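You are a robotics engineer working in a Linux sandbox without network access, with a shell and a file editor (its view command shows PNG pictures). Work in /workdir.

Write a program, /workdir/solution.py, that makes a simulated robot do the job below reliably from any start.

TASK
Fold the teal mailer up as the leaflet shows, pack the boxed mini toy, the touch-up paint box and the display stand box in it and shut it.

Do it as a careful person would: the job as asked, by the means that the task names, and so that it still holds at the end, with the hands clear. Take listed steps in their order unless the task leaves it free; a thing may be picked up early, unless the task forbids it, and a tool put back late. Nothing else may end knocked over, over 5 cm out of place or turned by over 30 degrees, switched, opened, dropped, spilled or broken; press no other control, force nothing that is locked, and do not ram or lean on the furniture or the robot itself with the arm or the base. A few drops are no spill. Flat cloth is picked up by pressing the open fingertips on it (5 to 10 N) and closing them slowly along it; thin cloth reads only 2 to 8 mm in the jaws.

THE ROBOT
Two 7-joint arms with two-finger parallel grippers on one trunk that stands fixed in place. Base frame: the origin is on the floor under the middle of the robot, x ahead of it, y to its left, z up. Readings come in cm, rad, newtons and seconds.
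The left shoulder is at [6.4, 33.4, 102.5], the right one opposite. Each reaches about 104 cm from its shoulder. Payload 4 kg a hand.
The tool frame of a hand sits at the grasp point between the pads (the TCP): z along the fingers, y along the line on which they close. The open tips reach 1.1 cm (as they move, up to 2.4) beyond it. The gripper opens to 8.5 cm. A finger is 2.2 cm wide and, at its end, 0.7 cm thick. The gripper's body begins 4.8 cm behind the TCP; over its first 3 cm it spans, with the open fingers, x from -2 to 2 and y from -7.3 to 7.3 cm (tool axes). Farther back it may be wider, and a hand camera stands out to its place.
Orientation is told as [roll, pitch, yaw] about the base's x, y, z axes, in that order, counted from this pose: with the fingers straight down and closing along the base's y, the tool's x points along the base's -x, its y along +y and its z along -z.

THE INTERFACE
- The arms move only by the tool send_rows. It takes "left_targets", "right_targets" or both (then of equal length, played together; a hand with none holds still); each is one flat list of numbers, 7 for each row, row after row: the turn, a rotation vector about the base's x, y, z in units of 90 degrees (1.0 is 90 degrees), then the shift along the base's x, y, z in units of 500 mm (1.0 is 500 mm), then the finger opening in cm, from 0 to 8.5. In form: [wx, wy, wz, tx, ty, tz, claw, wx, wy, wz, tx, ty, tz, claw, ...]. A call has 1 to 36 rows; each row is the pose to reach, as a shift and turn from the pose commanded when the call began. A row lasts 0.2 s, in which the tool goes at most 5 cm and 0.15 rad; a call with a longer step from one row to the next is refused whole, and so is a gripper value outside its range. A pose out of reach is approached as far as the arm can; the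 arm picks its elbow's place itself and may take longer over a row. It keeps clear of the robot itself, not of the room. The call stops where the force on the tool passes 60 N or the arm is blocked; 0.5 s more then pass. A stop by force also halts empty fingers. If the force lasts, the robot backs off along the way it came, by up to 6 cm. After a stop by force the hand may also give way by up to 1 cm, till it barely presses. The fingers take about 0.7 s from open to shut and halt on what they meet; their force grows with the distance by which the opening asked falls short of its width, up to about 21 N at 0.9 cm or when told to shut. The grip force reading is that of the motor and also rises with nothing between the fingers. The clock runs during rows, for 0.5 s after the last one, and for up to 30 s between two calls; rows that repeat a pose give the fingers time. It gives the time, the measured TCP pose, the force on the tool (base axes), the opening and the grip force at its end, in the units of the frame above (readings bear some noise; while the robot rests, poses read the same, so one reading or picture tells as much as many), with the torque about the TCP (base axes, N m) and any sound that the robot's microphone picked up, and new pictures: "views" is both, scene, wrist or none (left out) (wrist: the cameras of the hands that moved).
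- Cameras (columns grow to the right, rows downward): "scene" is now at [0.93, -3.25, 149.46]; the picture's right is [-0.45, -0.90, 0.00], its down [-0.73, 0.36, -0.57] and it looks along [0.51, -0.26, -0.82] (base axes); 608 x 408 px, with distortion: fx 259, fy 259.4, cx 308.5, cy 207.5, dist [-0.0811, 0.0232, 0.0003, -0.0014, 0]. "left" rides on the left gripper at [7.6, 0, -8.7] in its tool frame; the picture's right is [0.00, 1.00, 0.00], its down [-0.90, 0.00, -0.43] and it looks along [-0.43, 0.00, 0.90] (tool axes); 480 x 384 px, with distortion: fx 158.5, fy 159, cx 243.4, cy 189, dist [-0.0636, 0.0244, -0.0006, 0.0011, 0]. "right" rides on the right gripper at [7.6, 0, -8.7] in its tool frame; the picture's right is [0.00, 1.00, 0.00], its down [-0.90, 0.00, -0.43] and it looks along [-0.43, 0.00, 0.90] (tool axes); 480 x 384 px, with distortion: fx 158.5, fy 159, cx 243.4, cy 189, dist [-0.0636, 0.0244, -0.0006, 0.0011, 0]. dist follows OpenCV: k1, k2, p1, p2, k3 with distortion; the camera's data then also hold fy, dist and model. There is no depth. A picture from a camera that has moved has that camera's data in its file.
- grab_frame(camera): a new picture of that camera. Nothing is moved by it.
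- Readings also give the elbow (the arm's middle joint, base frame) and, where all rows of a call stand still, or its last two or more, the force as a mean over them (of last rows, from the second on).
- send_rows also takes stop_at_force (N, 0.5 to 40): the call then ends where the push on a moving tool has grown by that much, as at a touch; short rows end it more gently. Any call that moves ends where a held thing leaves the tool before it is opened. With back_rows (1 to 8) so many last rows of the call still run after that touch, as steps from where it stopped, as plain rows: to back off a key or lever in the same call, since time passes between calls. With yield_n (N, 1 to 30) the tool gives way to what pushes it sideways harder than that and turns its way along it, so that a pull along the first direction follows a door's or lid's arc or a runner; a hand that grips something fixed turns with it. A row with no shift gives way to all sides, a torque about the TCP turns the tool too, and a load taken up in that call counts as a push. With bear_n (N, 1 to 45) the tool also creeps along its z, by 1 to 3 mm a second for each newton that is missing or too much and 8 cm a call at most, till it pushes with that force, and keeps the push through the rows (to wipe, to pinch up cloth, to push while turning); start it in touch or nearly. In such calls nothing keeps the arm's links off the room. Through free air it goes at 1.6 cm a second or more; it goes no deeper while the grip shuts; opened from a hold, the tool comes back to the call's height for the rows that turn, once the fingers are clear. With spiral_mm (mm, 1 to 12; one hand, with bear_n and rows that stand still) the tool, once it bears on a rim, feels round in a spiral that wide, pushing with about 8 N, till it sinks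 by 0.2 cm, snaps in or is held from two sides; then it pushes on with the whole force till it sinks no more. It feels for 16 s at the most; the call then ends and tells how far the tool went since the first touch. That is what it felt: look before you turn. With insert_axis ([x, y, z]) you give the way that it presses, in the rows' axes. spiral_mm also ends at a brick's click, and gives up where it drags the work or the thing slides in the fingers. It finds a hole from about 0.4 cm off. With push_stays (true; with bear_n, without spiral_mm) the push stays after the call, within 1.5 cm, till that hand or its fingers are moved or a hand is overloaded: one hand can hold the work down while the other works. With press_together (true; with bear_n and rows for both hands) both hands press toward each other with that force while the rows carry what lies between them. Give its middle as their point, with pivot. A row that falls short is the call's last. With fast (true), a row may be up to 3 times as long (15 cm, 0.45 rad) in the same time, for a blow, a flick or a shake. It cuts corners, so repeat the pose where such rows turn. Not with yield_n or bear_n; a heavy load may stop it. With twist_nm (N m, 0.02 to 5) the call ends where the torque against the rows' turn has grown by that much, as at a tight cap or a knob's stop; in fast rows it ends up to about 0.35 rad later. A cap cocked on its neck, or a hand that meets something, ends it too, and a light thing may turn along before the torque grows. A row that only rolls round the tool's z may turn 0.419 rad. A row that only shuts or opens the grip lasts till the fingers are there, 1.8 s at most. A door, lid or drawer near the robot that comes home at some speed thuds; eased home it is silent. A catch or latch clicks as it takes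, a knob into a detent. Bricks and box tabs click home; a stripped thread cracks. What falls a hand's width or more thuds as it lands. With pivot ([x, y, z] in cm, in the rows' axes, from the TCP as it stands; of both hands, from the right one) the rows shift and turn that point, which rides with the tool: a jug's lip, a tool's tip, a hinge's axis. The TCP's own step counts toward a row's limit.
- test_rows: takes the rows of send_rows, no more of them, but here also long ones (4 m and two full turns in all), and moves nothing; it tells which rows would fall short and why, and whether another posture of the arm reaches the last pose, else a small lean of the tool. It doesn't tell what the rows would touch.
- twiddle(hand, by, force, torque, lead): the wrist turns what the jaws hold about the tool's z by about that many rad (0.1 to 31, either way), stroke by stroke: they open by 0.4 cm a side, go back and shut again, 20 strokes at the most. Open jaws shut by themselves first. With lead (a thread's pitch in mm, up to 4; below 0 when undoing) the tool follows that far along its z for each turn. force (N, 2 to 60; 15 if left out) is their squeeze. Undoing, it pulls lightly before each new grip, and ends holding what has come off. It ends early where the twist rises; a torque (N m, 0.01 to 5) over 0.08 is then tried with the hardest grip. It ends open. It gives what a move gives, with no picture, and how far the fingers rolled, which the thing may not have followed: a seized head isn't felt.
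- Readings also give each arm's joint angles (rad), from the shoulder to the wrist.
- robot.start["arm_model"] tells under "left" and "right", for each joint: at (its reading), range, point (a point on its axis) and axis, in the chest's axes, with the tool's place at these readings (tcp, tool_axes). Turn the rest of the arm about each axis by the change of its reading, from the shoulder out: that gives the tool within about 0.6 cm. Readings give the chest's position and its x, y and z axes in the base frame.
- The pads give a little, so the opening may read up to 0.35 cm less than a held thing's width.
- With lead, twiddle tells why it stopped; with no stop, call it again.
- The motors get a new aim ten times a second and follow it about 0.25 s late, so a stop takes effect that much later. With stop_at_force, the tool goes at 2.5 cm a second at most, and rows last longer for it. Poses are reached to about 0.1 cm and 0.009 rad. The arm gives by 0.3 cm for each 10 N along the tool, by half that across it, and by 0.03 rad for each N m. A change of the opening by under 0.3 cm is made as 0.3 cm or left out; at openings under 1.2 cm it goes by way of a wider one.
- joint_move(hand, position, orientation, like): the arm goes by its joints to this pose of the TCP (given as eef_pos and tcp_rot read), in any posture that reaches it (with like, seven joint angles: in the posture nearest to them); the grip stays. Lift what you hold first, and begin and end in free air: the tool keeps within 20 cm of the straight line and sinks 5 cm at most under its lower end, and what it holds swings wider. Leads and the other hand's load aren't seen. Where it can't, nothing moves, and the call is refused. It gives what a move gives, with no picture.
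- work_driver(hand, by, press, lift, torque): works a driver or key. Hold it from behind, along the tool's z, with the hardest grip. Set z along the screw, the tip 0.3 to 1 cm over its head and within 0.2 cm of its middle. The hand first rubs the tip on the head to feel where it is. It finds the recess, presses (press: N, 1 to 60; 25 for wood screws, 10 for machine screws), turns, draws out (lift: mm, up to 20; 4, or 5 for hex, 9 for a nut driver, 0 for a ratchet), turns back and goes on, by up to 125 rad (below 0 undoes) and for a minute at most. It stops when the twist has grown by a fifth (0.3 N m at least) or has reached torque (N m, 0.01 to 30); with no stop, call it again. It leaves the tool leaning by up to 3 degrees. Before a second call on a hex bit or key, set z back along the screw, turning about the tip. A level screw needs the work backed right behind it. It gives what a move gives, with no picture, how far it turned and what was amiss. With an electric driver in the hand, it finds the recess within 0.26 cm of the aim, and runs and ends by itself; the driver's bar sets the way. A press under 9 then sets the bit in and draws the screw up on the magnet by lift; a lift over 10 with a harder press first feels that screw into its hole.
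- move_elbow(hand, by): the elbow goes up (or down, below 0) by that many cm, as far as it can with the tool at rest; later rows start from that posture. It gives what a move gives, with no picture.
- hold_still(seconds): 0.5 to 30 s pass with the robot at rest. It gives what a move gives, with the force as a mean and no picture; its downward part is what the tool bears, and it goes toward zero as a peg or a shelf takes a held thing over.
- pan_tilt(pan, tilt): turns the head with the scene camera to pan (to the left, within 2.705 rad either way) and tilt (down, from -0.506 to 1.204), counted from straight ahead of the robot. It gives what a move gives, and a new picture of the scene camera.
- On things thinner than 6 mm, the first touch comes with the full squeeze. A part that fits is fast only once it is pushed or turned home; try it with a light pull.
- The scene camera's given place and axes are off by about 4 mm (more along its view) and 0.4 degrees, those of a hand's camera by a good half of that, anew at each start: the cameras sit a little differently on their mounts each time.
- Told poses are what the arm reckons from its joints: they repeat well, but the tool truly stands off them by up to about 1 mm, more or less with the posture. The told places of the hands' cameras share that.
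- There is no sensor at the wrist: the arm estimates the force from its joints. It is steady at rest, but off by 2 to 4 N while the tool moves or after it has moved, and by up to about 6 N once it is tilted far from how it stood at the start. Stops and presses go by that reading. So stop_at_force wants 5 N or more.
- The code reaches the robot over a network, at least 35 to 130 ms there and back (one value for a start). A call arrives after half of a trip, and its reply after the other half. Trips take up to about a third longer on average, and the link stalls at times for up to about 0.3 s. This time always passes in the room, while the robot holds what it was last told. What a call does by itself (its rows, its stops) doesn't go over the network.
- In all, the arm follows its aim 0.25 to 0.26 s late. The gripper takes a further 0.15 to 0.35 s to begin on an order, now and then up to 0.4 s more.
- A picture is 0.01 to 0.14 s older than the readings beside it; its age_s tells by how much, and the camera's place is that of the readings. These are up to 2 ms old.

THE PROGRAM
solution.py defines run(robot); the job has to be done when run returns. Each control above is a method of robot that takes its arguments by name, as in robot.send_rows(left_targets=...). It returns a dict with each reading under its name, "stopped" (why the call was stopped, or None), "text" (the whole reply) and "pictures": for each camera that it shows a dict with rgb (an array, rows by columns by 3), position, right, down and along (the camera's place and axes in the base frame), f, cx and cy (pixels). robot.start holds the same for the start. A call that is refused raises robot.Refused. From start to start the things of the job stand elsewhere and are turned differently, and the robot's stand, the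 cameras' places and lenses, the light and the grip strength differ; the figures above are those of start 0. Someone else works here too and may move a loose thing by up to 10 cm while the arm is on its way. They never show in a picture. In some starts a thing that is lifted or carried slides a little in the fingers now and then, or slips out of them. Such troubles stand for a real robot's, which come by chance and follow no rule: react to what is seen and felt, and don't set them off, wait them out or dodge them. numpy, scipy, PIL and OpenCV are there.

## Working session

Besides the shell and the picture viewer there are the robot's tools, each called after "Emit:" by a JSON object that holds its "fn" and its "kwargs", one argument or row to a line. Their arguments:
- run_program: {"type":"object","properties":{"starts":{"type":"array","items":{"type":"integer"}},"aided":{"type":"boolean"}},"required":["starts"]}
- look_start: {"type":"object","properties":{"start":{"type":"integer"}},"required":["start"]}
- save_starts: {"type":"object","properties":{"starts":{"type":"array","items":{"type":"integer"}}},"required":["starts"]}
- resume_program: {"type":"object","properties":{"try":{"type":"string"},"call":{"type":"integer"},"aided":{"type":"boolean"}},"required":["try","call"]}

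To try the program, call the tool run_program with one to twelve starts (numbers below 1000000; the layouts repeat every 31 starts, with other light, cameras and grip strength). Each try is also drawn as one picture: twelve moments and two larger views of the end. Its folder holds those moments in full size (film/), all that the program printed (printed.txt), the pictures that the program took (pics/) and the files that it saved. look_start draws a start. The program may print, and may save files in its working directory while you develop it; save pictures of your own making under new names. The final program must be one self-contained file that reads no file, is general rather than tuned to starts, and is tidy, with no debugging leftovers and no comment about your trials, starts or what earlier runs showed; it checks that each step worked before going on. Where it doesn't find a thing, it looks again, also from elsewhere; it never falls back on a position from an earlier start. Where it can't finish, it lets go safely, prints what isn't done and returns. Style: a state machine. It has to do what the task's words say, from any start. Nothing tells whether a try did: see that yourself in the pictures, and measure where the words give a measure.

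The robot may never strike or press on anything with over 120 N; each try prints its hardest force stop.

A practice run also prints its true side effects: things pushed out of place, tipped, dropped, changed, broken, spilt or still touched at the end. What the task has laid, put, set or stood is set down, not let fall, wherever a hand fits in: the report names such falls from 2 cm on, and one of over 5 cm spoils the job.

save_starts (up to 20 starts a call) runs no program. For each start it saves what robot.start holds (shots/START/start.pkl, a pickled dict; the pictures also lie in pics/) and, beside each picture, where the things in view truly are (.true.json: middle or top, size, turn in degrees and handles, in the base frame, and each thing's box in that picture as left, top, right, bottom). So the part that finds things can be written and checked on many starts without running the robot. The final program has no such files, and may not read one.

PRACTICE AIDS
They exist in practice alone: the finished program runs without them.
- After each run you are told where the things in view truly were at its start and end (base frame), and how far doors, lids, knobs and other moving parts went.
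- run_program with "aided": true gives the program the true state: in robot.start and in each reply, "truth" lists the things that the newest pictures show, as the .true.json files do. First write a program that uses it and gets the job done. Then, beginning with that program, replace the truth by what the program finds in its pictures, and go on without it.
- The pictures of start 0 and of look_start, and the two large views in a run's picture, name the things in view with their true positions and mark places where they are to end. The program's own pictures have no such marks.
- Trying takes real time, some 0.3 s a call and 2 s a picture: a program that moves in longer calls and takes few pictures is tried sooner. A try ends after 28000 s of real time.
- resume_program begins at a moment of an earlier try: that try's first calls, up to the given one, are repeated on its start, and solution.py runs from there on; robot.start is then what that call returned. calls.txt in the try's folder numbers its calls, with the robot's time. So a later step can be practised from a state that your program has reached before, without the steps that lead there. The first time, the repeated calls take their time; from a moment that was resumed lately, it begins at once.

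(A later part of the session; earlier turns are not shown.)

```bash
        return np.r_[rotvec(pose.R @ start.R.T) / (np.pi / 2), shift / 50, np.clip(pose.w, 0, 8.5)]

    def move(self, paths, step=3.5, touch=None):
        """Plays {side: poses}. With 'touch' it ends at that force and tells so; any other stop is trouble."""
        rows = self.rows(paths, step)
        options = {'stop_at_force': touch} if touch else {}
        for first in range(0, len(rows[next(iter(rows))]), 36):
            batch = {s: poses[first:first + 36] for s, poses in rows.items()}
            targets = {HAND[s] + '_targets': np.concatenate([self.row(s, pose) for pose in poses]).tolist()
                       for s, poses in batch.items()}
            self.take_in(self.robot.send_rows(**targets, **options))
            self.sent.update({s: poses[-1] for s, poses in batch.items()})
            stopped = self.readings['stopped']
            if stopped and touch and length(self.force(next(iter(rows)))) < 40 and 'left the' not in stopped:
                self.resync(rows)
                return True
            if stopped:
                self.resync(SIDES if 'limit' in stopped else rows)
                raise Trouble(stopped)
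            if any(self.lag(s) > 0.7 + length(self.force(s)) / 11 for s in rows):
                self.resync(rows)
                raise Trouble('a hand fell short of its goal')
        return False

    def force(self, side):
        return vec(self.read(side, 'contact_force'))

    def lag(self, side):
        sent, now = self.sent[side], self.measured(side, self.sent[side].w)
        return length(sent.p - now.p) + 3 * length(rotvec(sent.R @ now.R.T))

    def resync(self, sides):
        for s in sides:
            self.sent[s] = self.measured(s, self.sent[s].w)

    def grip(self, side, width):
        """Sets the opening with the fingertips in place, and returns the opening reached."""
        self.move({side: [self.sent[side]._replace(w=width)] * 5})
        return self.read(side, 'gripper_width')

    def solids(self):
        """Boxes, by their corners, around both hands and arms."""
        boxes = []
        for s in SIDES:
            hand = self.measured(s, self.read(s, 'gripper_width'))
            boxes += [box_corners(low - 0.6, high + 0.6) @ hand.R.T + hand.p for low, high in zip(*hand_boxes(hand.w))]
            boxes += [box_corners(p - 5.5, p + 5.5) for p in self.arms[s].links(self.read(s, 'joint angles'))]
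        return boxes

    def routes(self, side, goal, detours):
        """Ways up, across and down to a goal, the lowest and straightest first."""
        start = self.sent[side]
        (heading, lean), (end_heading, end_lean) = unaim(start.R), unaim(goal.R)
        spin = wrap(end_heading - heading)
        spin = min((spin, spin - np.copysign(360, spin)), key=lambda way: self.strain(side, goal, way) + abs(way) / 400)
        least = max(start.p[2], goal.p[2])
        for height in [least] * (least > TABLE_Z + 3) + [TABLE_Z + z for z in (9, 14, 20, 27, 33) if TABLE_Z + z > least]:
            for via in [[]] + [[point] for point in detours]:
                corners = vec([(*p[:2], height) for p in [start.p] + via + [goal.p]])
                gone = np.r_[0, np.cumsum(length(np.diff(corners, axis=0)) + 0.01)]
                route = []
                for share in np.linspace(0, 1, 2 + int(max(gone[-1] / 4, abs(spin) / 18, length(end_lean - lean) / 12))):
                    tilt = lean + share * (end_lean - lean)
                    point = vec([np.interp(share * gone[-1], gone, column) for column in corners.T])
                    route.append(Pose(point, aim(heading + share * spin, bearing(tilt), length(tilt)),
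                                      goal.w if route else start.w))
                yield route + [goal]

    def strain(self, side, goal, spin):
        """How far the wrist's joints would pass their limits, if the camera swung by this much on the way."""
        start, arm, joints, worst = self.sent[side], self.arms[side], self.read(side, 'joint angles'), 0
        (heading, lean), end_lean = unaim(start.R), unaim(goal.R)[1]
        for share in np.linspace(0, 1, 3 + int(abs(spin) / 40))[1:]:
            tilt = lean + share * (end_lean - lean)
            R = aim(heading + share * spin, bearing(tilt), length(tilt))
            joints = arm.inverse(Pose(start.p + share * (goal.p - start.p), R, goal.w), joints)[0]
            worst = max(0, abs(joints[6]) - 2.7, abs(joints[4]) - 2.7)
        return 3 * worst

    def travel(self, side, goal, scenery, table, detours=(), room=2.0):
        """Takes one hand through free air to a goal, clear of the scenery, the leaflet and the other arm."""
        other = self.sent[-side]
        scenery = np.vstack([scenery, hand_points(other).reshape(-1, 3)])
        links = self.arms[-side].links(self.read(-side, 'joint angles'))

        def gap(pose):
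            return min(hand_gap(pose, scenery), hand_gap(pose, links) - 5.5, table.gap(hand_points(pose)).min())

        def shortfall(route):
            ends = [(pose, gap(pose)) for pose in (self.sent[side], goal)]
            worst = 0
            for pose in self.rows({side: route}, 3)[side]:
                wanted = min([room] + [clear + 0.25 * length(pose.p - end.p) - 0.3 for end, clear in ends])
                worst = max(worst, wanted - gap(pose), -1 - self.arms[side].margin(wrist_of(pose)))
            return worst

        tried = []
        for route in self.routes(side, goal, detours):
            tried.append((shortfall(route), route))
            if tried[-1][0] <= 0:
                break
        self.move({side: min(tried, key=lambda entry: entry[0])[1]})
E
cat > f_job.py <<'E'


# ---------------------------------------------------------------- the job

CREASE_RANGE = {'back': (0, 100), 'front': (0, 100), 'lid': (-20, 95), 'flap': (0, 120)}
SHUT_SIDE = ('outer', 'top', 'inner')


class Job:
    """A state machine. Each state first checks what was last seen: where its aim is met it names the
    next state, and otherwise it acts, looks again and stays."""

    TRIES = {'clear the way': 9, 'overhang': 6, 'ears': 8, 'side walls': 6, 'pack': 14, 'wings': 6}

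    def __init__(self, robot):
        self.robot, self.hands = robot, Hands(robot)
        self.states = {'survey': self.survey, 'clear the way': self.clear_the_way, 'overhang': self.overhang,
                       'back crease': self.back_crease, 'front wall': self.front_wall,
                       'work place': self.work_place, 'back wall': self.back_wall, 'ears': self.ears,
                       'side walls': self.side_walls, 'pack': self.pack, 'lid place': self.lid_place,
                       'wings': self.wings, 'flap': self.flap, 'shut': self.shut}
        self.state, self.tries = 'survey', Counter()
        self.frame = self.table = self.planner = self.correction = self.carried = None
        self.angles, self.loose = {}, []
        self.items, self.packed, self.locked = {}, [], []

    def run(self):
        while self.state != 'done':
            self.tries[self.state] += 1
            if self.tries[self.state] > self.TRIES.get(self.state, 4) + 1:
                names = list(self.states)
                print('Not done:', ', '.join(names[names.index(self.state):]))
                return
            try:
                self.state = self.states[self.state]() or self.state
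            except (Trouble, self.robot.Refused) as trouble:
                print(f'{self.state}: {trouble}')
                self.recover()
        print('The mailer is folded, packed and shut.')

    def recover(self):
        for step in (self.put_down, self.let_go, self.look):
            try:
                step()
            except (Trouble, self.robot.Refused) as trouble:
                print(f'recovering: {trouble}')

    # ---- looking

    def view(self, camera='scene'):
        picture = self.robot.grab_frame(camera=camera)['pictures'][camera]
        return View(picture, self.hands.solids(), self.correction if camera == 'scene' else None)

    def card(self, frame=None, angles=None):
        return np.vstack([cover(o) for o in mailer_outlines(frame or self.frame, self.angles if angles is None else angles)])

    def item_points(self, but=None):
        tops = [item.frame.to_base(cover(item_corners(item.size)[[1, 3, 7, 5]]) - (0, 0, drop))
                for name, item in self.items.items() if name != but for drop in (0, 1)]
        return np.vstack(tops + [np.zeros((0, 3))])

    def scenery(self, but=None):
        return np.vstack([self.card(), self.item_points(but)])

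    def stand_by(self, sides=SIDES):
        for s in sides:
            goal = self.planner.look_pose(s, self.frame, self.card())
            if length(goal.p - self.hands.sent[s].p) > 2 or self.hands.sent[s].w:
                self.travel(s, goal)

    def look(self):
        """Brings both hands aside, and finds the mailer and the angles of its loose creases."""
        for again in (False, True):
            self.stand_by()
            views = [self.view(camera) for camera in ('scene', 'right', 'left')]
            if self.measure(views):
                return views
            frames = [self.frame.moved(*shift) for shift in product(*[(0, -4, 4, -8, 8, -12, 12)] * 2, (0, -15, 15, -30, 30))]
            self.frame = search_mailer(views[0], frames, self.angles, self.table.leaflet)
            if self.measure(views) and again:
                return views
        raise Trouble('the mailer does not look as it should')

    def measure(self, views):
        matches = mailer_matches(views, self.frame, self.angles, self.table.leaflet, 9, 2)
        frame, angles = self.frame, dict(self.angles)
        for _ in range(2):
            for crease in self.loose:
                low, high = CREASE_RANGE.get(crease, (-10, 100))
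                expected = self.angles.get(crease, 0)
                angles[crease] = max([expected] + list(range(low, high + 1, 10)), key=lambda a: sum(
                    m.score(mailer_outlines(frame, {**angles, crease: a})) for m in matches) - min(30, abs(a - expected)))
            frame, angles = fit_mailer(matches, frame, angles, self.loose)
        self.fit = matches[0].agreement(mailer_outlines(frame, angles))[0]
        if self.fit > 0.8:
            self.frame, self.angles = frame, angles
        return self.fit > 0.8

    def check_unmoved(self):
        matches = mailer_matches([self.view()], self.frame, self.angles, self.table.leaflet, 6, 2)
        frame = fit_mailer(matches, self.frame, self.angles)[0]
        fits = [matches[0].agreement(mailer_outlines(f, self.angles))[0] for f in (self.frame, frame)]
        if fits[0] < 0.7 or (frame.apart(self.frame) > 1.5 and fits[1] > fits[0] + 0.03):
            raise Trouble('the mailer has moved')

    def on_the_table(self, point):
        return self.table.inside(point) > -25 and self.table.gap(point) > 0

    def find_items(self, views):
        """Finds the items that aren't packed yet, from other places too if need be."""
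        missing = [name for name in ITEMS if name not in self.packed]
        for name in missing:
            self.items.pop(name, None)
        for swing in (0, 35, -35):
            if swing:
                for s in SIDES:
                    pose = self.planner.look_pose(s, self.frame, self.card())
                    pose = Pose(self.frame.origin + rz(swing * s) @ (pose.p - self.frame.origin) + (0, 0, 8), rz(swing * s) @ pose.R, 0)
                    if self.planner.hand_room(s, pose) > 0:
                        self.travel(s, pose)
                views = [self.view(camera) for camera in ('scene', 'right', 'left')]
            for name, view in product(list(missing), views):
                found = find_item(view, name, self.on_the_table) if name in missing else None
                if found and (found.in_sight > 0.85 or name not in self.items):
                    self.items[name] = found
                    if found.in_sight > 0.85:
                        missing.remove(name)
            if not missing:
                return
        if any(name not in self.items for name in missing):
            raise Trouble('not in sight: ' + ', '.join(name for name in missing if name not in self.items))

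    # ---- moving, in the mailer's frame

    def go(self, side, poses, step=1.3, frame=None, touch=None):
        return self.hands.move({side: [(frame or self.frame).place(pose) for pose in poses]}, step, touch)

    def travel(self, side, goal, room=2.0, but=None):
        detours = self.frame.to_base([(25 * side, -4, 0), (18 * side, -16, 0), (25 * side, 14, 0)])
        self.hands.travel(side, goal, self.scenery(but), self.table, list(detours), room)

    def approach(self, side, pose, check=True):
        """Goes to a pose by the mailer, and makes sure on the way that the mailer is still there."""
        if check:
            self.travel(side, self.frame.place(raised(pose, max(3, 10 - pose.p[2]))))
            self.check_unmoved()
        self.travel(side, self.frame.place(pose))

    def lift(self, side, height):
        pose = self.hands.sent[side]
        self.hands.move({side: [raised(pose, max(0, TABLE_Z + height - pose.p[2]))]})

    def let_go(self):
        for s in SIDES:
            if self.hands.sent[s].p[2] < TABLE_Z + 25:
                self.hands.grip(s, min(8.5, max(self.hands.sent[s].w, self.hands.read(s, 'gripper_width') + 2)))
                self.hands.move({s: [raised(self.hands.sent[s], 7)]}, 1.5)

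    def pin(self, pin, start=0.8):
        """Presses the card down. An arm that presses slips away from its shoulder, so it aims back toward it."""
        touch = lowest_edge_at((*pin.point, 0.8), pin.R)
        self.approach(pin.side, raised(touch, start - 0.8), start < 1)
        home = (self.frame.from_base(self.hands.arms[pin.side].shoulder) - touch.p) * (1, 1, 0)
        pressed = touch._replace(p=touch.p + 0.2 * pin.depth * home / length(home) - (0, 0, 0.55 + pin.depth))
        self.go(pin.side, [touch, pressed], 0.6)
        if self.hands.force(pin.side)[2] < 8 * pin.depth - 3:
            raise Trouble('the finger bears on nothing')

    def stroke(self, stroke, expected, step=1.3):
        self.approach(stroke.side, stroke.out[0], False)
        self.go(stroke.side, stroke.out[1:], step)
        self.hands.wait(stroke.seconds)
        self.go(stroke.side, stroke.back, 2)
        self.angles.update(expected)

    def hold_front_wall(self, side, lean=36):
        y = -6.25 - 5 * cos(self.angles['front'])
        self.approach(side, raised(on_front_wall(side, 4, y, lean), 4.5))
        self.go(side, [on_front_wall(side, 4, y, lean), on_front_wall(side, 1.5, (y - 6.25) / 2, lean),
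                       on_front_wall(side, lean=lean)], 2)
        if not 0.15 < self.hands.grip(side, 0) < 0.8:
            raise Trouble('the front wall is not in the fingers')

    def release_front_wall(self, side):
        self.hands.grip(side, 3)
        self.lift(side, 11)

    def carry_mailer(self, place):
        """Slides the mailer to a place by its front wall."""
        way = way_between(self.frame, place)
        side, lean = max(product(SIDES, (0, 18, 36)), key=lambda how: min(
            [self.planner.hand_room(how[0], frame.place(on_front_wall(how[0], lean=how[1]))) for frame in way] + [6]) - how[1] / 50)
        self.travel(-side, raised(self.planner.look_pose(-side, place, self.card(place)), 4))
        self.hold_front_wall(side, lean)
        grip = on_front_wall(side, lean=lean)
        self.hands.move({side: [frame.place(raised(grip, 0.2)) for frame in way] + [place.place(grip)]}, 1.0)
        self.frame = place
        self.release_front_wall(side)
        self.look()

    # ---- handling the items

    def pick(self, name, grasp):
        """Takes an item up, after a last look at it from close by."""
        item, side = self.items[name], grasp.side
        hover = grasp.pose._replace(p=grasp.pose.p - 4 * grasp.pose.R[:, 2] + (0, 0, 1.5))
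        self.travel(side, item.frame.place(hover), but=name)
        sights = [find_item(self.view(camera), name, lambda p: length(p - item.frame.origin) < 16)
                  for camera in (HAND[side], 'scene')]
        sights = [found for found in sights if found and found.in_sight > 0.6]
        if not sights or min(length(found.frame.origin - item.frame.origin) for found in sights) > 1.5:
            raise Trouble(f'the {name} has moved')
        if self.go(side, [grasp.pose], 1, item.frame, touch=8):
            raise Trouble(f'the fingers met something by the {name}')
        if not grasp.width - 0.55 < self.hands.grip(side, grasp.width - 0.9) < grasp.width + 0.3:
            raise Trouble(f'the {name} is not in the fingers')
        self.carried = side, grasp
        del self.items[name]
        self.hands.move({side: [raised(self.hands.sent[side], 3.2)]}, 1)

    def carry(self, goal):
        side, grasp = self.carried
        self.travel(side, goal._replace(w=self.hands.sent[side].w), 4.0)
        if self.hands.read(side, 'gripper_width') < grasp.width - 0.6:
            raise Trouble('the item has slipped out of the fingers')

    def put_down(self, floor=0.0, spare=2.0):
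        """Lowers what is carried, straight down, till it stands, and lets go of it."""
        if self.carried:
            (side, grasp), self.carried = self.carried, None
            pose = self.hands.sent[side]
            if self.hands.read(side, 'gripper_width') > grasp.width - 0.6:
                self.hands.move({side: [raised(pose, TABLE_Z + floor + grasp.pose.p[2] - 0.1 - pose.p[2])]}, 0.6, touch=7)
            self.hands.grip(side, min(8.5, grasp.width + spare))
            self.hands.move({side: [raised(self.hands.sent[side], 3)]}, 1)

    def park(self, name, keep_out, mailer):
        """Sets an item down where it is out of the way and can be packed from."""
        item, others = self.items[name], [item for other, item in self.items.items() if other != name]
        later = np.vstack([self.card(mailer, WALLS_UP), self.item_points(name)])
        plan = self.planner.parking(item, others, keep_out, mailer, self.scenery(name), later)
        if not plan:
            return False
        grasp, place = plan
        self.pick(name, grasp)
        self.carry(place.place(raised(square(grasp.pose), 3.2)))
        self.put_down()
        self.items[name] = item._replace(frame=place)
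        return True

    # ---- the states

    def survey(self):
        """Finds the blank, the table and the items, and tunes the head's camera to those of the hands."""
        view = self.view()
        self.frame = find_blank(view)
        for pan in (0, -0.7, 0.7):
            if not self.frame:
                self.hands.take_in(self.robot.pan_tilt(pan=pan, tilt=0.9))
                view = self.view()
                self.frame = find_blank(view)
        if not self.frame:
            raise Trouble('the mailer is not in sight')
        self.table = Table(view, self.frame)
        self.planner = Planner(self.hands.arms, self.table)
        self.correction = None
        views = self.look()
        seen, self.frame = (fit_mailer(mailer_matches(part, self.frame, {}, self.table.leaflet, 4, 3), self.frame, {})[0]
                            for part in (views[:1], views[1:]))
        self.correction = seen, self.frame
        views[0] = self.view()
        self.table = self.planner.table = Table(views[0], self.frame)
        self.find_items(views)
        return 'clear the way'

    def outlines_of_items(self):
        return {name: item.frame.to_base(cover(item_corners(item.size)[[0, 2, 6, 4]], 3)) for name, item in self.items.items()}

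    def walls_place(self, start, cost):
        def room(origins, yaw):
            return np.minimum(self.planner.wall_room(origins, yaw), np.maximum(self.planner.lid_room(origins, yaw), 0) + 2.5)
        return self.planner.work_place(start, room, [(c, cost) for c in self.outlines_of_items().values()])

    def clear_the_way(self):
        """While the blank is still flat, moves the items that would be run over or be hard to reach later."""
        if len(self.items) < len(ITEMS):
            self.find_items(self.look())
        outlines = self.outlines_of_items()
        edge = self.planner.edge_place(self.frame, outlines.values())[0]
        place = self.walls_place(edge, 1.2)

        def keep_out(points):
            return np.min([footprint_gap(way_between(self.frame, edge), FLAT_PARTS, points),
                           footprint_gap(way_between(edge, place), LOW_PARTS, points) - 1,
                           footprint_gap([place], WORK_PARTS, points)], axis=0)
        for name in sorted(self.items, key=lambda n: length(self.items[n].frame.origin)):
            later = np.vstack([self.card(place, WALLS_UP), self.item_points(name)])
            if keep_out(outlines[name]).min() < 0 or self.planner.packing_grasp(self.items[name], place, later)[0] < 0.7:
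                if self.tries[self.state] < self.TRIES[self.state] and self.park(name, keep_out, place):
                    self.find_items(self.look())
                    return None
        return 'overhang'

    def overhang(self):
        """Drags the blank till its front sticks out over the table's edge."""
        place, side = self.planner.edge_place(self.frame, self.outlines_of_items().values())
        if self.planner.short_of_edge(self.frame, side) < 0.3 and place.apart(self.frame) < 3:
            return 'back crease'
        shift = (place.origin - self.frame.origin) * 1.2
        pin = max((pin_for_drag(s) for s in SIDES), key=lambda p: self.planner.room(
            poses_of(p), [self.frame.origin, place.origin], self.frame.yaw).min())
        self.stand_by([-pin.side])
        self.pin(pin)
        pose = self.hands.sent[pin.side]
        self.hands.move({pin.side: [pose._replace(p=pose.p + shift)]}, 0.8)
        self.frame = place
        self.lift(pin.side, 4)
        self.look()
        return None

    def front_side(self):
        return max(SIDES, key=lambda s: min(self.planner.room_for(front_work, s, self.frame.origin, self.frame.yaw)[0], 3)
                   - 4 * max(0, self.planner.short_of_edge(self.frame, s)))

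    def back_crease(self):
        """Breaks the back crease, so that the lid stands off the table and a finger can get under it."""
        self.loose, s = ['back'], self.front_side()
        if self.planner.short_of_edge(self.frame, s) > 1:
            return 'overhang'
        if self.angles.get('back', 0) > 17:
            return 'front wall'
        self.pin(pin_back_wall(-s))
        self.stroke(swing_stroke(s), {})
        self.lift(-s, 8)
        self.pin(pin_base(-s)._replace(depth=0.3), 5)
        self.angles['back'] = 30
        self.lift(-s, 6)
        self.look()
        return None

    def front_wall(self):
        self.loose, s = ['front', 'back'], self.front_side()
        if self.angles.get('front', 0) > 66:
            return 'work place'
        if self.angles.get('front', 0) < 25 and self.planner.short_of_edge(self.frame, s) > 1:
            return 'overhang'
        self.pin(pin_base(-s))
        self.stroke(front_stroke(s), {'front': 78}, 1.0)
        self.lift(-s, 9)
        self.look()
        return None

    def work_place(self):
        """Turns the blank so that each hand can work on its own side."""
        place, frame = self.walls_place(self.frame, 6), self.frame
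        now, best = (self.planner.wall_room(f.origin, f.yaw)[0] for f in (frame, place))
        if now > min(best, 3) - 1:
            return 'back wall'
        self.carry_mailer(place)
        return None

    def back_wall(self):
        self.loose, s = ['back', 'front'], self.planner.best_side(back_work, self.frame)
        if self.angles['back'] > (82 if self.tries[self.state] < 4 else 76):
            return 'ears'
        self.pin(pin_side(-s))
        self.stroke(back_stroke(s, self.angles['back'], 153 + 4 * self.tries[self.state]), {'back': 87}, 1.8)
        self.lift(-s, 5)
        self.look()
        return None

    def ears(self):
        for s in SIDES:
            walls = [wall for wall in ('back', 'front') if self.angles.get((wall + ' ear', s), 0) < 62]
            if walls:
                self.loose = [(wall + ' ear', s) for wall in walls] + ['back', 'front']
                self.pin(pin_side(-s))
                for wall in walls:
                    self.stroke(ear_stroke(s, wall), {(wall + ' ear', s): 85})
                self.lift(-s, 5)
                self.look()
                return None
        return 'side walls'

    def side_walls(self):
        """Rolls each side's strip up and over the ears, till its tabs click into the base."""
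        if len(self.locked) == 2:
            return 'pack'
        s = -self.locked[0] if self.locked else -1
        self.loose = [('outer', s), 'back', 'front']
        if not self.locked and self.angles['back'] < 86:
            self.pin(pin_side(s))
            self.stroke(nudge_stroke(-s, self.angles['back']), {})
            self.lift(s, 5)
            self.stand_by([-s, s])
        self.stand_by([s])
        self.hold_front_wall(-s)
        under, lifting, standing, rolling = side_wall_paths(s)
        angle, pivot = (9.5, 9.4) if self.locked else (7, 22.5)
        self.approach(s, under[0], False)
        self.go(-s, [tipped(-s, angle, pivot)], 0.5)
        self.go(s, under[1:])
        self.hands.move({-s: [self.frame.place(tipped(-s, a, pivot)) for a in (angle / 2, 0)],
                         s: [self.frame.place(pose) for pose in lifting]}, 1.0)
        self.go(s, standing, 1.5)
        self.go(s, rolling, 0.9)
        self.angles.update({(part, s): 90 for part in SHUT_SIDE})
        if self.lock(s):
            self.locked.append(s)
            self.angles.update({'front': 90, 'back': 89, ('front ear', s): 90, ('back ear', s): 90})
        self.lift(s, 10)
        self.release_front_wall(-s)
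        self.look()
        return None

    def lock(self, s):
        """Pinches and rocks the rolled wall, then presses on its top; tells whether its tabs clicked."""
        clicks = self.hands.clicks
        for _ in range(3):
            self.go(s, [on_side_wall(s, 0)])
            for _ in range(5):
                if self.hands.read(s, 'gripper_width') > 1.2:
                    self.hands.wait(2.5)
            if self.hands.clicks == clicks:
                self.go(s, [on_side_wall(s, 0, rock) for rock in (16, 16, 16, 0, 0)], 0.4)
            self.hands.grip(s, 3)
            self.go(s, [raised(on_side_wall(s, 3), 6.5), over_side_wall(s, 8)], 2)
            self.go(s, [over_side_wall(s, 6.9), over_side_wall(s, 5.6)], 0.5)
            self.hands.wait(1.5)
            self.go(s, [over_side_wall(s, 8)])
            if self.hands.clicks > clicks:
                return True
            self.go(s, [raised(on_side_wall(s, 5), 6.5), on_side_wall(s, 5)], 2)
        return False

    def pack(self):
        """Sets the two low boxes in and slides them to the sides, then sets the toy between them."""
        self.loose = ['lid']
        todo = [name for name in list(ITEMS)[::-1] if name not in self.packed]
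        if not todo:
            return 'lid place'
        name = todo[0]
        self.find_items(self.look())
        grasp = self.planner.packing_grasp(self.items[name], self.frame, self.scenery(name))[1]
        if not grasp:
            if not self.park(name, lambda points: footprint_gap([self.frame], ((14, -8, 10),), points), self.frame):
                raise Trouble(f'there is no way to take the {name}')
            return None
        s, item, way = grasp.side, self.items[name], (1, -1, 0)[len(self.packed)]
        low = grasp.pose.p[2] + 2 * HALF_CARD
        self.pick(name, grasp)
        self.carry(self.frame.place(in_mailer(17 * s, low + 3, 0)._replace(p=vec(17 * s, -2, low + 3))))
        self.check_unmoved()
        width = self.hands.sent[s].w
        self.go(s, [in_mailer(x, z, width) for x, z in ((16 * s, low + 7.6), (2.2 * way, low + 7.6), (2.2 * way, low + 2.5))], 2)
        self.put_down(2 * HALF_CARD, 0.7 if way else 0.4)
        if way:
            self.go(s, [in_mailer(-1.6 * way, low + 3, 0)] * 4 + [in_mailer(-1.6 * way, 1.0, 0)])
            self.go(s, [in_mailer(2.0 * way, 1.0, 0), in_mailer(1.2 * way, 1.0, 0)], 0.5)
        self.lift(s, 10)
        self.packed.append(name)
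        return None

    def lid_place(self):
        self.look()
        if self.planner.lid_room(self.frame.origin, self.frame.yaw)[0] > 1:
            return 'wings'
        place = self.planner.work_place(self.frame, self.planner.lid_room, [])
        if place.apart(self.frame) < 2.5:
            return 'wings'
        self.carry_mailer(place)
        return None

    def wings(self):
        for s in SIDES:
            if self.angles.get(('wing', s), 0) < 72:
                self.loose = [('wing', s), 'lid']
                self.hold_front_wall(-s)
                self.stroke(wing_stroke(s), {('wing', s): 83})
                self.release_front_wall(-s)
                self.look()
                return None
        return 'flap'

    def flap(self):
        self.loose, s = ['flap', 'lid'], self.planner.best_side(flap_work, self.frame)
        if self.angles.get('flap', 0) > 38:
            return 'shut'
        self.hold_front_wall(-s)
        lid = self.angles.get('lid', 0) + self.angles['back'] - 90
        self.approach(s, flap_grip(s, lid, 0, 5, 8), False)
        self.go(s, [flap_grip(s, lid, 0, 5), flap_grip(s, 0, 0)], 2)
        if self.hands.grip(s, 0) < 0.15:
            raise Trouble('the flap is not in the fingers')
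        self.go(s, flap_path(s))
        self.hands.wait(4)
        self.go(s, [flap_grip(s, -3, 75), flap_grip(s, 0, 57)])
        self.hands.grip(s, 4)
        self.go(s, [flap_grip(s, 0, 57, 4, 9)], 2)
        self.angles['flap'] = 54
        self.stand_by([s])
        self.release_front_wall(-s)
        self.look()
        return None

    def shut(self):
        self.loose, s = ['lid', 'flap'], self.planner.best_side(tuck_work, self.frame)
        if self.angles.get('lid', 0) > 84:
            return 'done'
        self.approach(-s, on_side_top(-s, 8))
        self.go(-s, [on_side_top(-s, 5.9)], 0.5)
        lowering, entering, pressing = tuck_paths(s)
        self.approach(s, lowering[0], False)
        self.go(s, lowering[1:], 1.0)
        self.go(s, entering, 0.6)
        self.go(s, pressing[:1])
        self.go(s, pressing[1:], 0.5)
        self.hands.wait(5)
        self.angles.update({'lid': 90, 'flap': 90, ('wing', 1): 89, ('wing', -1): 89})
        self.loose = ['lid']
        self.lift(s, 14)
        self.lift(-s, 12)
        self.look()
        return None


WALLS_UP = {'front': 90, 'back': 89, **{(part, s): 90 for s in SIDES for part in ('front ear', 'back ear') + SHUT_SIDE}}


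def run(robot):
    Job(robot).run()
E
cd .. && cat > build.sh <<'E'
cat src/[a-f]_*.py > final.py
cat final.py dev_tail.py > solution.py
E
wc -l src/*.py
```

```text
  289 src/a_geom.py
  260 src/b_vision.py
  226 src/c_moves.py
  172 src/d_plan.py
  143 src/e_hands.py
  531 src/f_job.py
 1621 total
```

```bash
cd /workdir && ls && wc -l src/*.py && cat build.sh && cat src/a_geom.py
```

```text
armdata.py
build.sh
des.py
dev.py
exp.py
geo.py
lib0.py
lib1.py
mk.sh
mock.py
ops.py
ops_v1.py
pics
runs
sh.py
shots
solution.py
src
start0
t.py
tmp
vt.py
  289 src/a_geom.py
  260 src/b_vision.py
  226 src/c_moves.py
  172 src/d_plan.py
  143 src/e_hands.py
  531 src/f_job.py
 1621 total
cat src/[a-f]_*.py > final.py
cat final.py dev_tail.py > solution.py
"""Fold the teal mailer as its leaflet shows, pack the three small boxes in it and shut it.

Lengths are in cm and angles in degrees. The mailer's frame has its origin on the table under the
middle of the base, x to the right and y toward the lid. A side is +1 (right) or -1 (left) and
names both a side of the mailer and the hand that works there.
"""
from collections import Counter, namedtuple
from itertools import product

import cv2
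import numpy as np
from scipy.optimize import minimize
from scipy.spatial.transform import Rotation

TABLE_Z = 74.0
SIDES = (1, -1)
HAND = {1: 'right', -1: 'left'}
ITEMS = {'boxed mini toy': (4.2, 7.5, 2.6),
         'touch-up paint box': (3.6, 7.0, 1.8),
         'display stand box': (3.6, 5.0, 1.6)}


class Trouble(Exception):
    """A step did not go as it should."""


# ---------------------------------------------------------------- geometry

def vec(*values):
    return np.array(values if len(values) > 1 else values[0], float)


def cos(angle):
    return np.cos(np.radians(angle))


def sin(angle):
    return np.sin(np.radians(angle))


def wrap(angle):
    return (angle + 180) % 360 - 180


def bearing(v):
    return np.degrees(np.arctan2(v[1], v[0]))


def length(v):
    return np.linalg.norm(v, axis=-1)


def turn(axis, angle):
    """Rotation matrix about a unit axis."""
    x, y, z = axis
    k = np.array([[0, -z, y], [z, 0, -x], [-y, x, 0]])
    return np.eye(3) + sin(angle) * k + (1 - cos(angle)) * k @ k


def rx(angle):
    return turn((1, 0, 0), angle)


def ry(angle):
    return turn((0, 1, 0), angle)


def rz(angle):
    return turn((0, 0, 1), angle)


def rotvec(matrix):
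    return Rotation.from_matrix(matrix).as_rotvec()


def box_corners(low, high):
    return vec(list(product(*zip(low, high))))


def box_distance(points, low, high):
    """Signed distance of points from an axis-parallel box."""
    gap = np.maximum(np.subtract(low, points), np.subtract(points, high))
    return length(np.maximum(gap, 0)) + np.minimum(gap.max(axis=-1), 0)


# A hand's pose: the point between its fingertips, its axes and its opening.
Pose = namedtuple('Pose', 'p R w')


class Frame:
    """A place and heading on the table top."""

    def __init__(self, x, y, yaw):
        self.x, self.y, self.yaw = x, y, yaw
        self.origin = vec(x, y, TABLE_Z)
        self.R = rz(yaw)

    def to_base(self, points):
        return np.asarray(points, float) @ self.R.T + self.origin

    def from_base(self, points):
        return (np.asarray(points, float) - self.origin) @ self.R

    def place(self, pose):
        return Pose(self.to_base(pose.p), self.R @ pose.R, pose.w)

    def moved(self, dx, dy, dyaw=0):
        return Frame(*self.to_base((dx, dy, 0))[:2], self.yaw + dyaw)

    def toward(self, other, share):
        x, y, _ = self.origin + share * (other.origin - self.origin)
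        return Frame(x, y, self.yaw + share * wrap(other.yaw - self.yaw))

    def apart(self, other, radius=10):
        """How far a point at this radius goes from one frame to the other, at most."""
        return length(self.origin - other.origin) + radius * np.radians(abs(wrap(self.yaw - other.yaw)))


# ---------------------------------------------------------------- the mailer

def rectangle(x0, x1, y0, y1):
    return [(x0, y0), (x1, y0), (x1, y1), (x0, y1)]


def cut_blank():
    """For each panel: its parent, a point of its crease, the way it points from there, its outline."""
    flap = [(7.7, 24.3), (7.7, 28.5), (7.2, 29.5), (6.2, 29.9)]
    wing = [(8.2, 12.5), (9.9, 13.1), (11.5, 14.4), (12.8, 16.1), (13.6, 17.9), (13.6, 21.6), (8.2, 23.5)]
    ear = [(9, 6.45), (14.7, 6.45), (14.7, 10.75), (12, 12.25), (9, 12.25)]
    panels = {'base': (None, None, None, rectangle(-9.3, 9.3, -6.15, 6.15)),
              'front': ('base', (0, -6.15), (0, -1), rectangle(-9, 9, -12.4, -6.15)),
              'back': ('base', (0, 6.15), (0, 1), rectangle(-9, 9, 6.15, 12.4)),
              'lid': ('back', (0, 12.4), (0, 1), rectangle(-8.2, 8.2, 12.4, 24.3)),
              'flap': ('lid', (0, 24.3), (0, 1), flap + [(-x, y) for x, y in flap[::-1]])}
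    for s in SIDES:
        for name, parent, x, outline in (
                ('front ear', 'front', 9, [(x, -y) for x, y in ear]),
                ('back ear', 'back', 9, ear),
                ('outer', 'base', 9.3, rectangle(9.3, 15.65, -6.15, 6.15)),
                ('top', ('outer', s), 15.65, rectangle(15.65, 16.3, -5.9, 5.9)),
                ('inner', ('top', s), 16.3, [(16.3, -5.8), (22.52, -5.6), (22.52, 5.6), (16.3, 5.8)]),
                ('wing', 'lid', 8.2, wing)):
            panels[name, s] = (parent, (s * x, 0), (s, 0), vec(outline) * (s, 1))
    return {name: (*panel[:3], np.c_[panel[3], np.full(len(panel[3]), HALF_CARD)])
            for name, panel in panels.items()}


HALF_CARD = 0.125
PANELS = cut_blank()


def fold(angles):
    """The outlines of all panels, in the mailer's frame, with the creases at these angles."""
    placed, outlines = {None: (np.eye(3), np.zeros(3))}, {}
    for name, (parent, hinge, way, outline) in PANELS.items():
        R, t = placed[parent]
        if angles.get(name):
            point, bend = vec(*hinge, HALF_CARD), turn((way[1], -way[0], 0), angles[name])
            R, t = R @ bend, t + R @ (point - bend @ point)
        placed[name] = R, t
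        outlines[name] = outline @ R.T + t
    return outlines


def cover(outline, step=1.0):
    """Points all over a convex outline."""
    middle, points = outline.mean(axis=0), []
    rings = int(length(outline - middle).max() / step / 1.5) + 1
    for ring in np.arange(1, rings + 1) / rings:
        corners = middle + ring * (outline - middle)
        for a, b in zip(corners, np.roll(corners, -1, axis=0)):
            points.append(np.linspace(a, b, int(length(b - a) / step) + 1, endpoint=False))
    return np.vstack(points + [middle])


def item_corners(size):
    return box_corners((-size[0] / 2, -size[1] / 2, 0), (size[0] / 2, size[1] / 2, size[2]))


# ---------------------------------------------------------------- the robot's body

READING_AXES = np.diag([-1.0, 1.0, -1.0])
FINGERS_DOWN = np.diag([1.0, -1.0, -1.0])
WRIST_BEHIND_TCP = 31.0
REACH = (25.5, 72.5)


def tip_length(width):
    """How far the fingertips stand out beyond the TCP."""
    return np.sqrt(5.715 ** 2 - (min(width, 8.5) / 2 - 0.51) ** 2) - 3.215


def tool_axes(roll_pitch_yaw):
    return Rotation.from_euler('xyz', roll_pitch_yaw).as_matrix() @ READING_AXES


def aim(camera, toward=0, lean=0, side=1):
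    """Fingers down with the camera on that bearing, then the wrist leant over toward a bearing.
    For side -1 it is the mirror image."""
    if side < 0:
        camera, toward = 180 - camera, 180 - toward
    return turn((-sin(toward), cos(toward), 0), lean) @ rz(camera) @ FINGERS_DOWN


def unaim(R):
    """The camera's bearing and the lean, as a level vector, of a hand's axes."""
    toward, lean = bearing(-R[:, 2]), np.degrees(np.arccos(np.clip(-R[2, 2], -1, 1)))
    return bearing(turn((-sin(toward), cos(toward), 0), -lean) @ R[:, 0]), lean * vec(cos(toward), sin(toward))


def wrist_of(pose):
    return pose.p - pose.R[:, 2] * (WRIST_BEHIND_TCP + tip_length(pose.w))


def hand_boxes(width):
    """Boxes around the parts of a hand, in tool axes from the fingertips: (lows, highs)."""
    half, parts = width / 2, []
    for x, y0, y1, u0, u1 in ((1.1, half, half + 0.7, 0, 0.7), (1.1, half, half + 1.3, 0.7, 4),
                              (2, half, min(7.3, half + 3.3), 4, 5.6),
                              (2, 0.6 * half, np.clip(half + 3.3, 4.9, 7.3), 5.6, 7.2)):
        parts += [(-x, x, y0, y1, u0, u1), (-x, x, -y1, -y0, u0, u1)]
    knuckle = 6.3 + min(1, half / 3)
    parts += [(-2, 2, -knuckle, knuckle, 7.2, 11), (-3.75, 3.75, -4.2, 4.2, 9, 15), (-6, -3, -2.5, 2.5, 10, 15),
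              (3, 9.5, -2.3, 2.3, 10, 14), (0, 8, -4.5, 4.5, 15, 19.5), (-4.5, 4.5, -4.5, 4.5, 15, 35)]
    x0, x1, y0, y1, u0, u1 = vec(parts).T
    return np.c_[x0, y0, -u1], np.c_[x1, y1, -u0]


BOX_GRID = vec(list(product((0, 0.5, 1), (0, 0.5, 1), (0, 0.25, 0.5, 0.75, 1))))


def hand_points(pose):
    """Points on each box of a hand: boxes by points by 3."""
    low, high = hand_boxes(pose.w)
    return (low[:, None] + BOX_GRID * (high - low)[:, None]) @ pose.R.T + pose.p


def hand_gap(pose, points):
    local = (points - pose.p) @ pose.R
    local = local[length(local + (0, 0, 15)) < 28]
    return box_distance(local[:, None], *hand_boxes(pose.w)).min() if len(local) else 10.0


class Arm:
    """Kinematics of one arm, in the base frame."""

    def __init__(self, start, hand):
        model, chest = start['arm_model'][hand], vec(start['chest position'])
        self.zero = vec(model['at'])
        self.low, self.high = vec(model['range']).T
        self.points = vec(model['point']) + chest
        self.axes = vec(model['axis']) / length(vec(model['axis']))[:, None]
        self.tcp = vec(model['tcp']) + chest
        self.R = tool_axes(start[hand + '_tcp_rot'])
        self.shoulder = self.points[1]

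    def forward(self, joints):
        """The TCP, the tool's axes, and each joint's place and axis."""
        R, t, places, axes = np.eye(3), np.zeros(3), [], []
        for point, axis, angle in zip(self.points, self.axes, np.degrees(joints - self.zero)):
            places.append(R @ point + t)
            axes.append(R @ axis)
            step = turn(axis, angle)
            R, t = R @ step, t + R @ (point - step @ point)
        return R @ self.tcp + t, R @ self.R, vec(places), vec(axes)

    def inverse(self, pose, joints):
        """Joint angles for a pose, going on from the given ones, and the error that is left."""
        goal, joints = pose.p - pose.R[:, 2] * tip_length(pose.w), vec(joints)
        for _ in range(25):
            tcp, R, places, axes = self.forward(joints)
            error = np.r_[(goal - tcp) / 30, rotvec(pose.R @ R.T)]
            if np.abs(error).max() < 2e-3:
                break
            jacobian = np.vstack([np.cross(axes, tcp - places).T / 30, axes.T])
            step = jacobian.T @ np.linalg.solve(jacobian @ jacobian.T + 2e-3 * np.eye(6), error)
            joints += step / max(1, np.abs(step).max() / 0.4)
            joints[1::2] = np.clip(joints[1::2], self.low[1::2], self.high[1::2])
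        return joints, np.abs(error).max()

    def links(self, joints, count=10):
        """Points along the upper arm and the forearm."""
        places = self.forward(vec(joints))[2]
        return np.vstack([np.linspace(places[1], places[3], count), np.linspace(places[3], places[5], count)])

    def margin(self, wrists):
        """How far these places of the wrist lie inside the arm's reach."""
        distance = length(wrists - self.shoulder)
        return np.minimum(distance - REACH[0], REACH[1] - distance)
```

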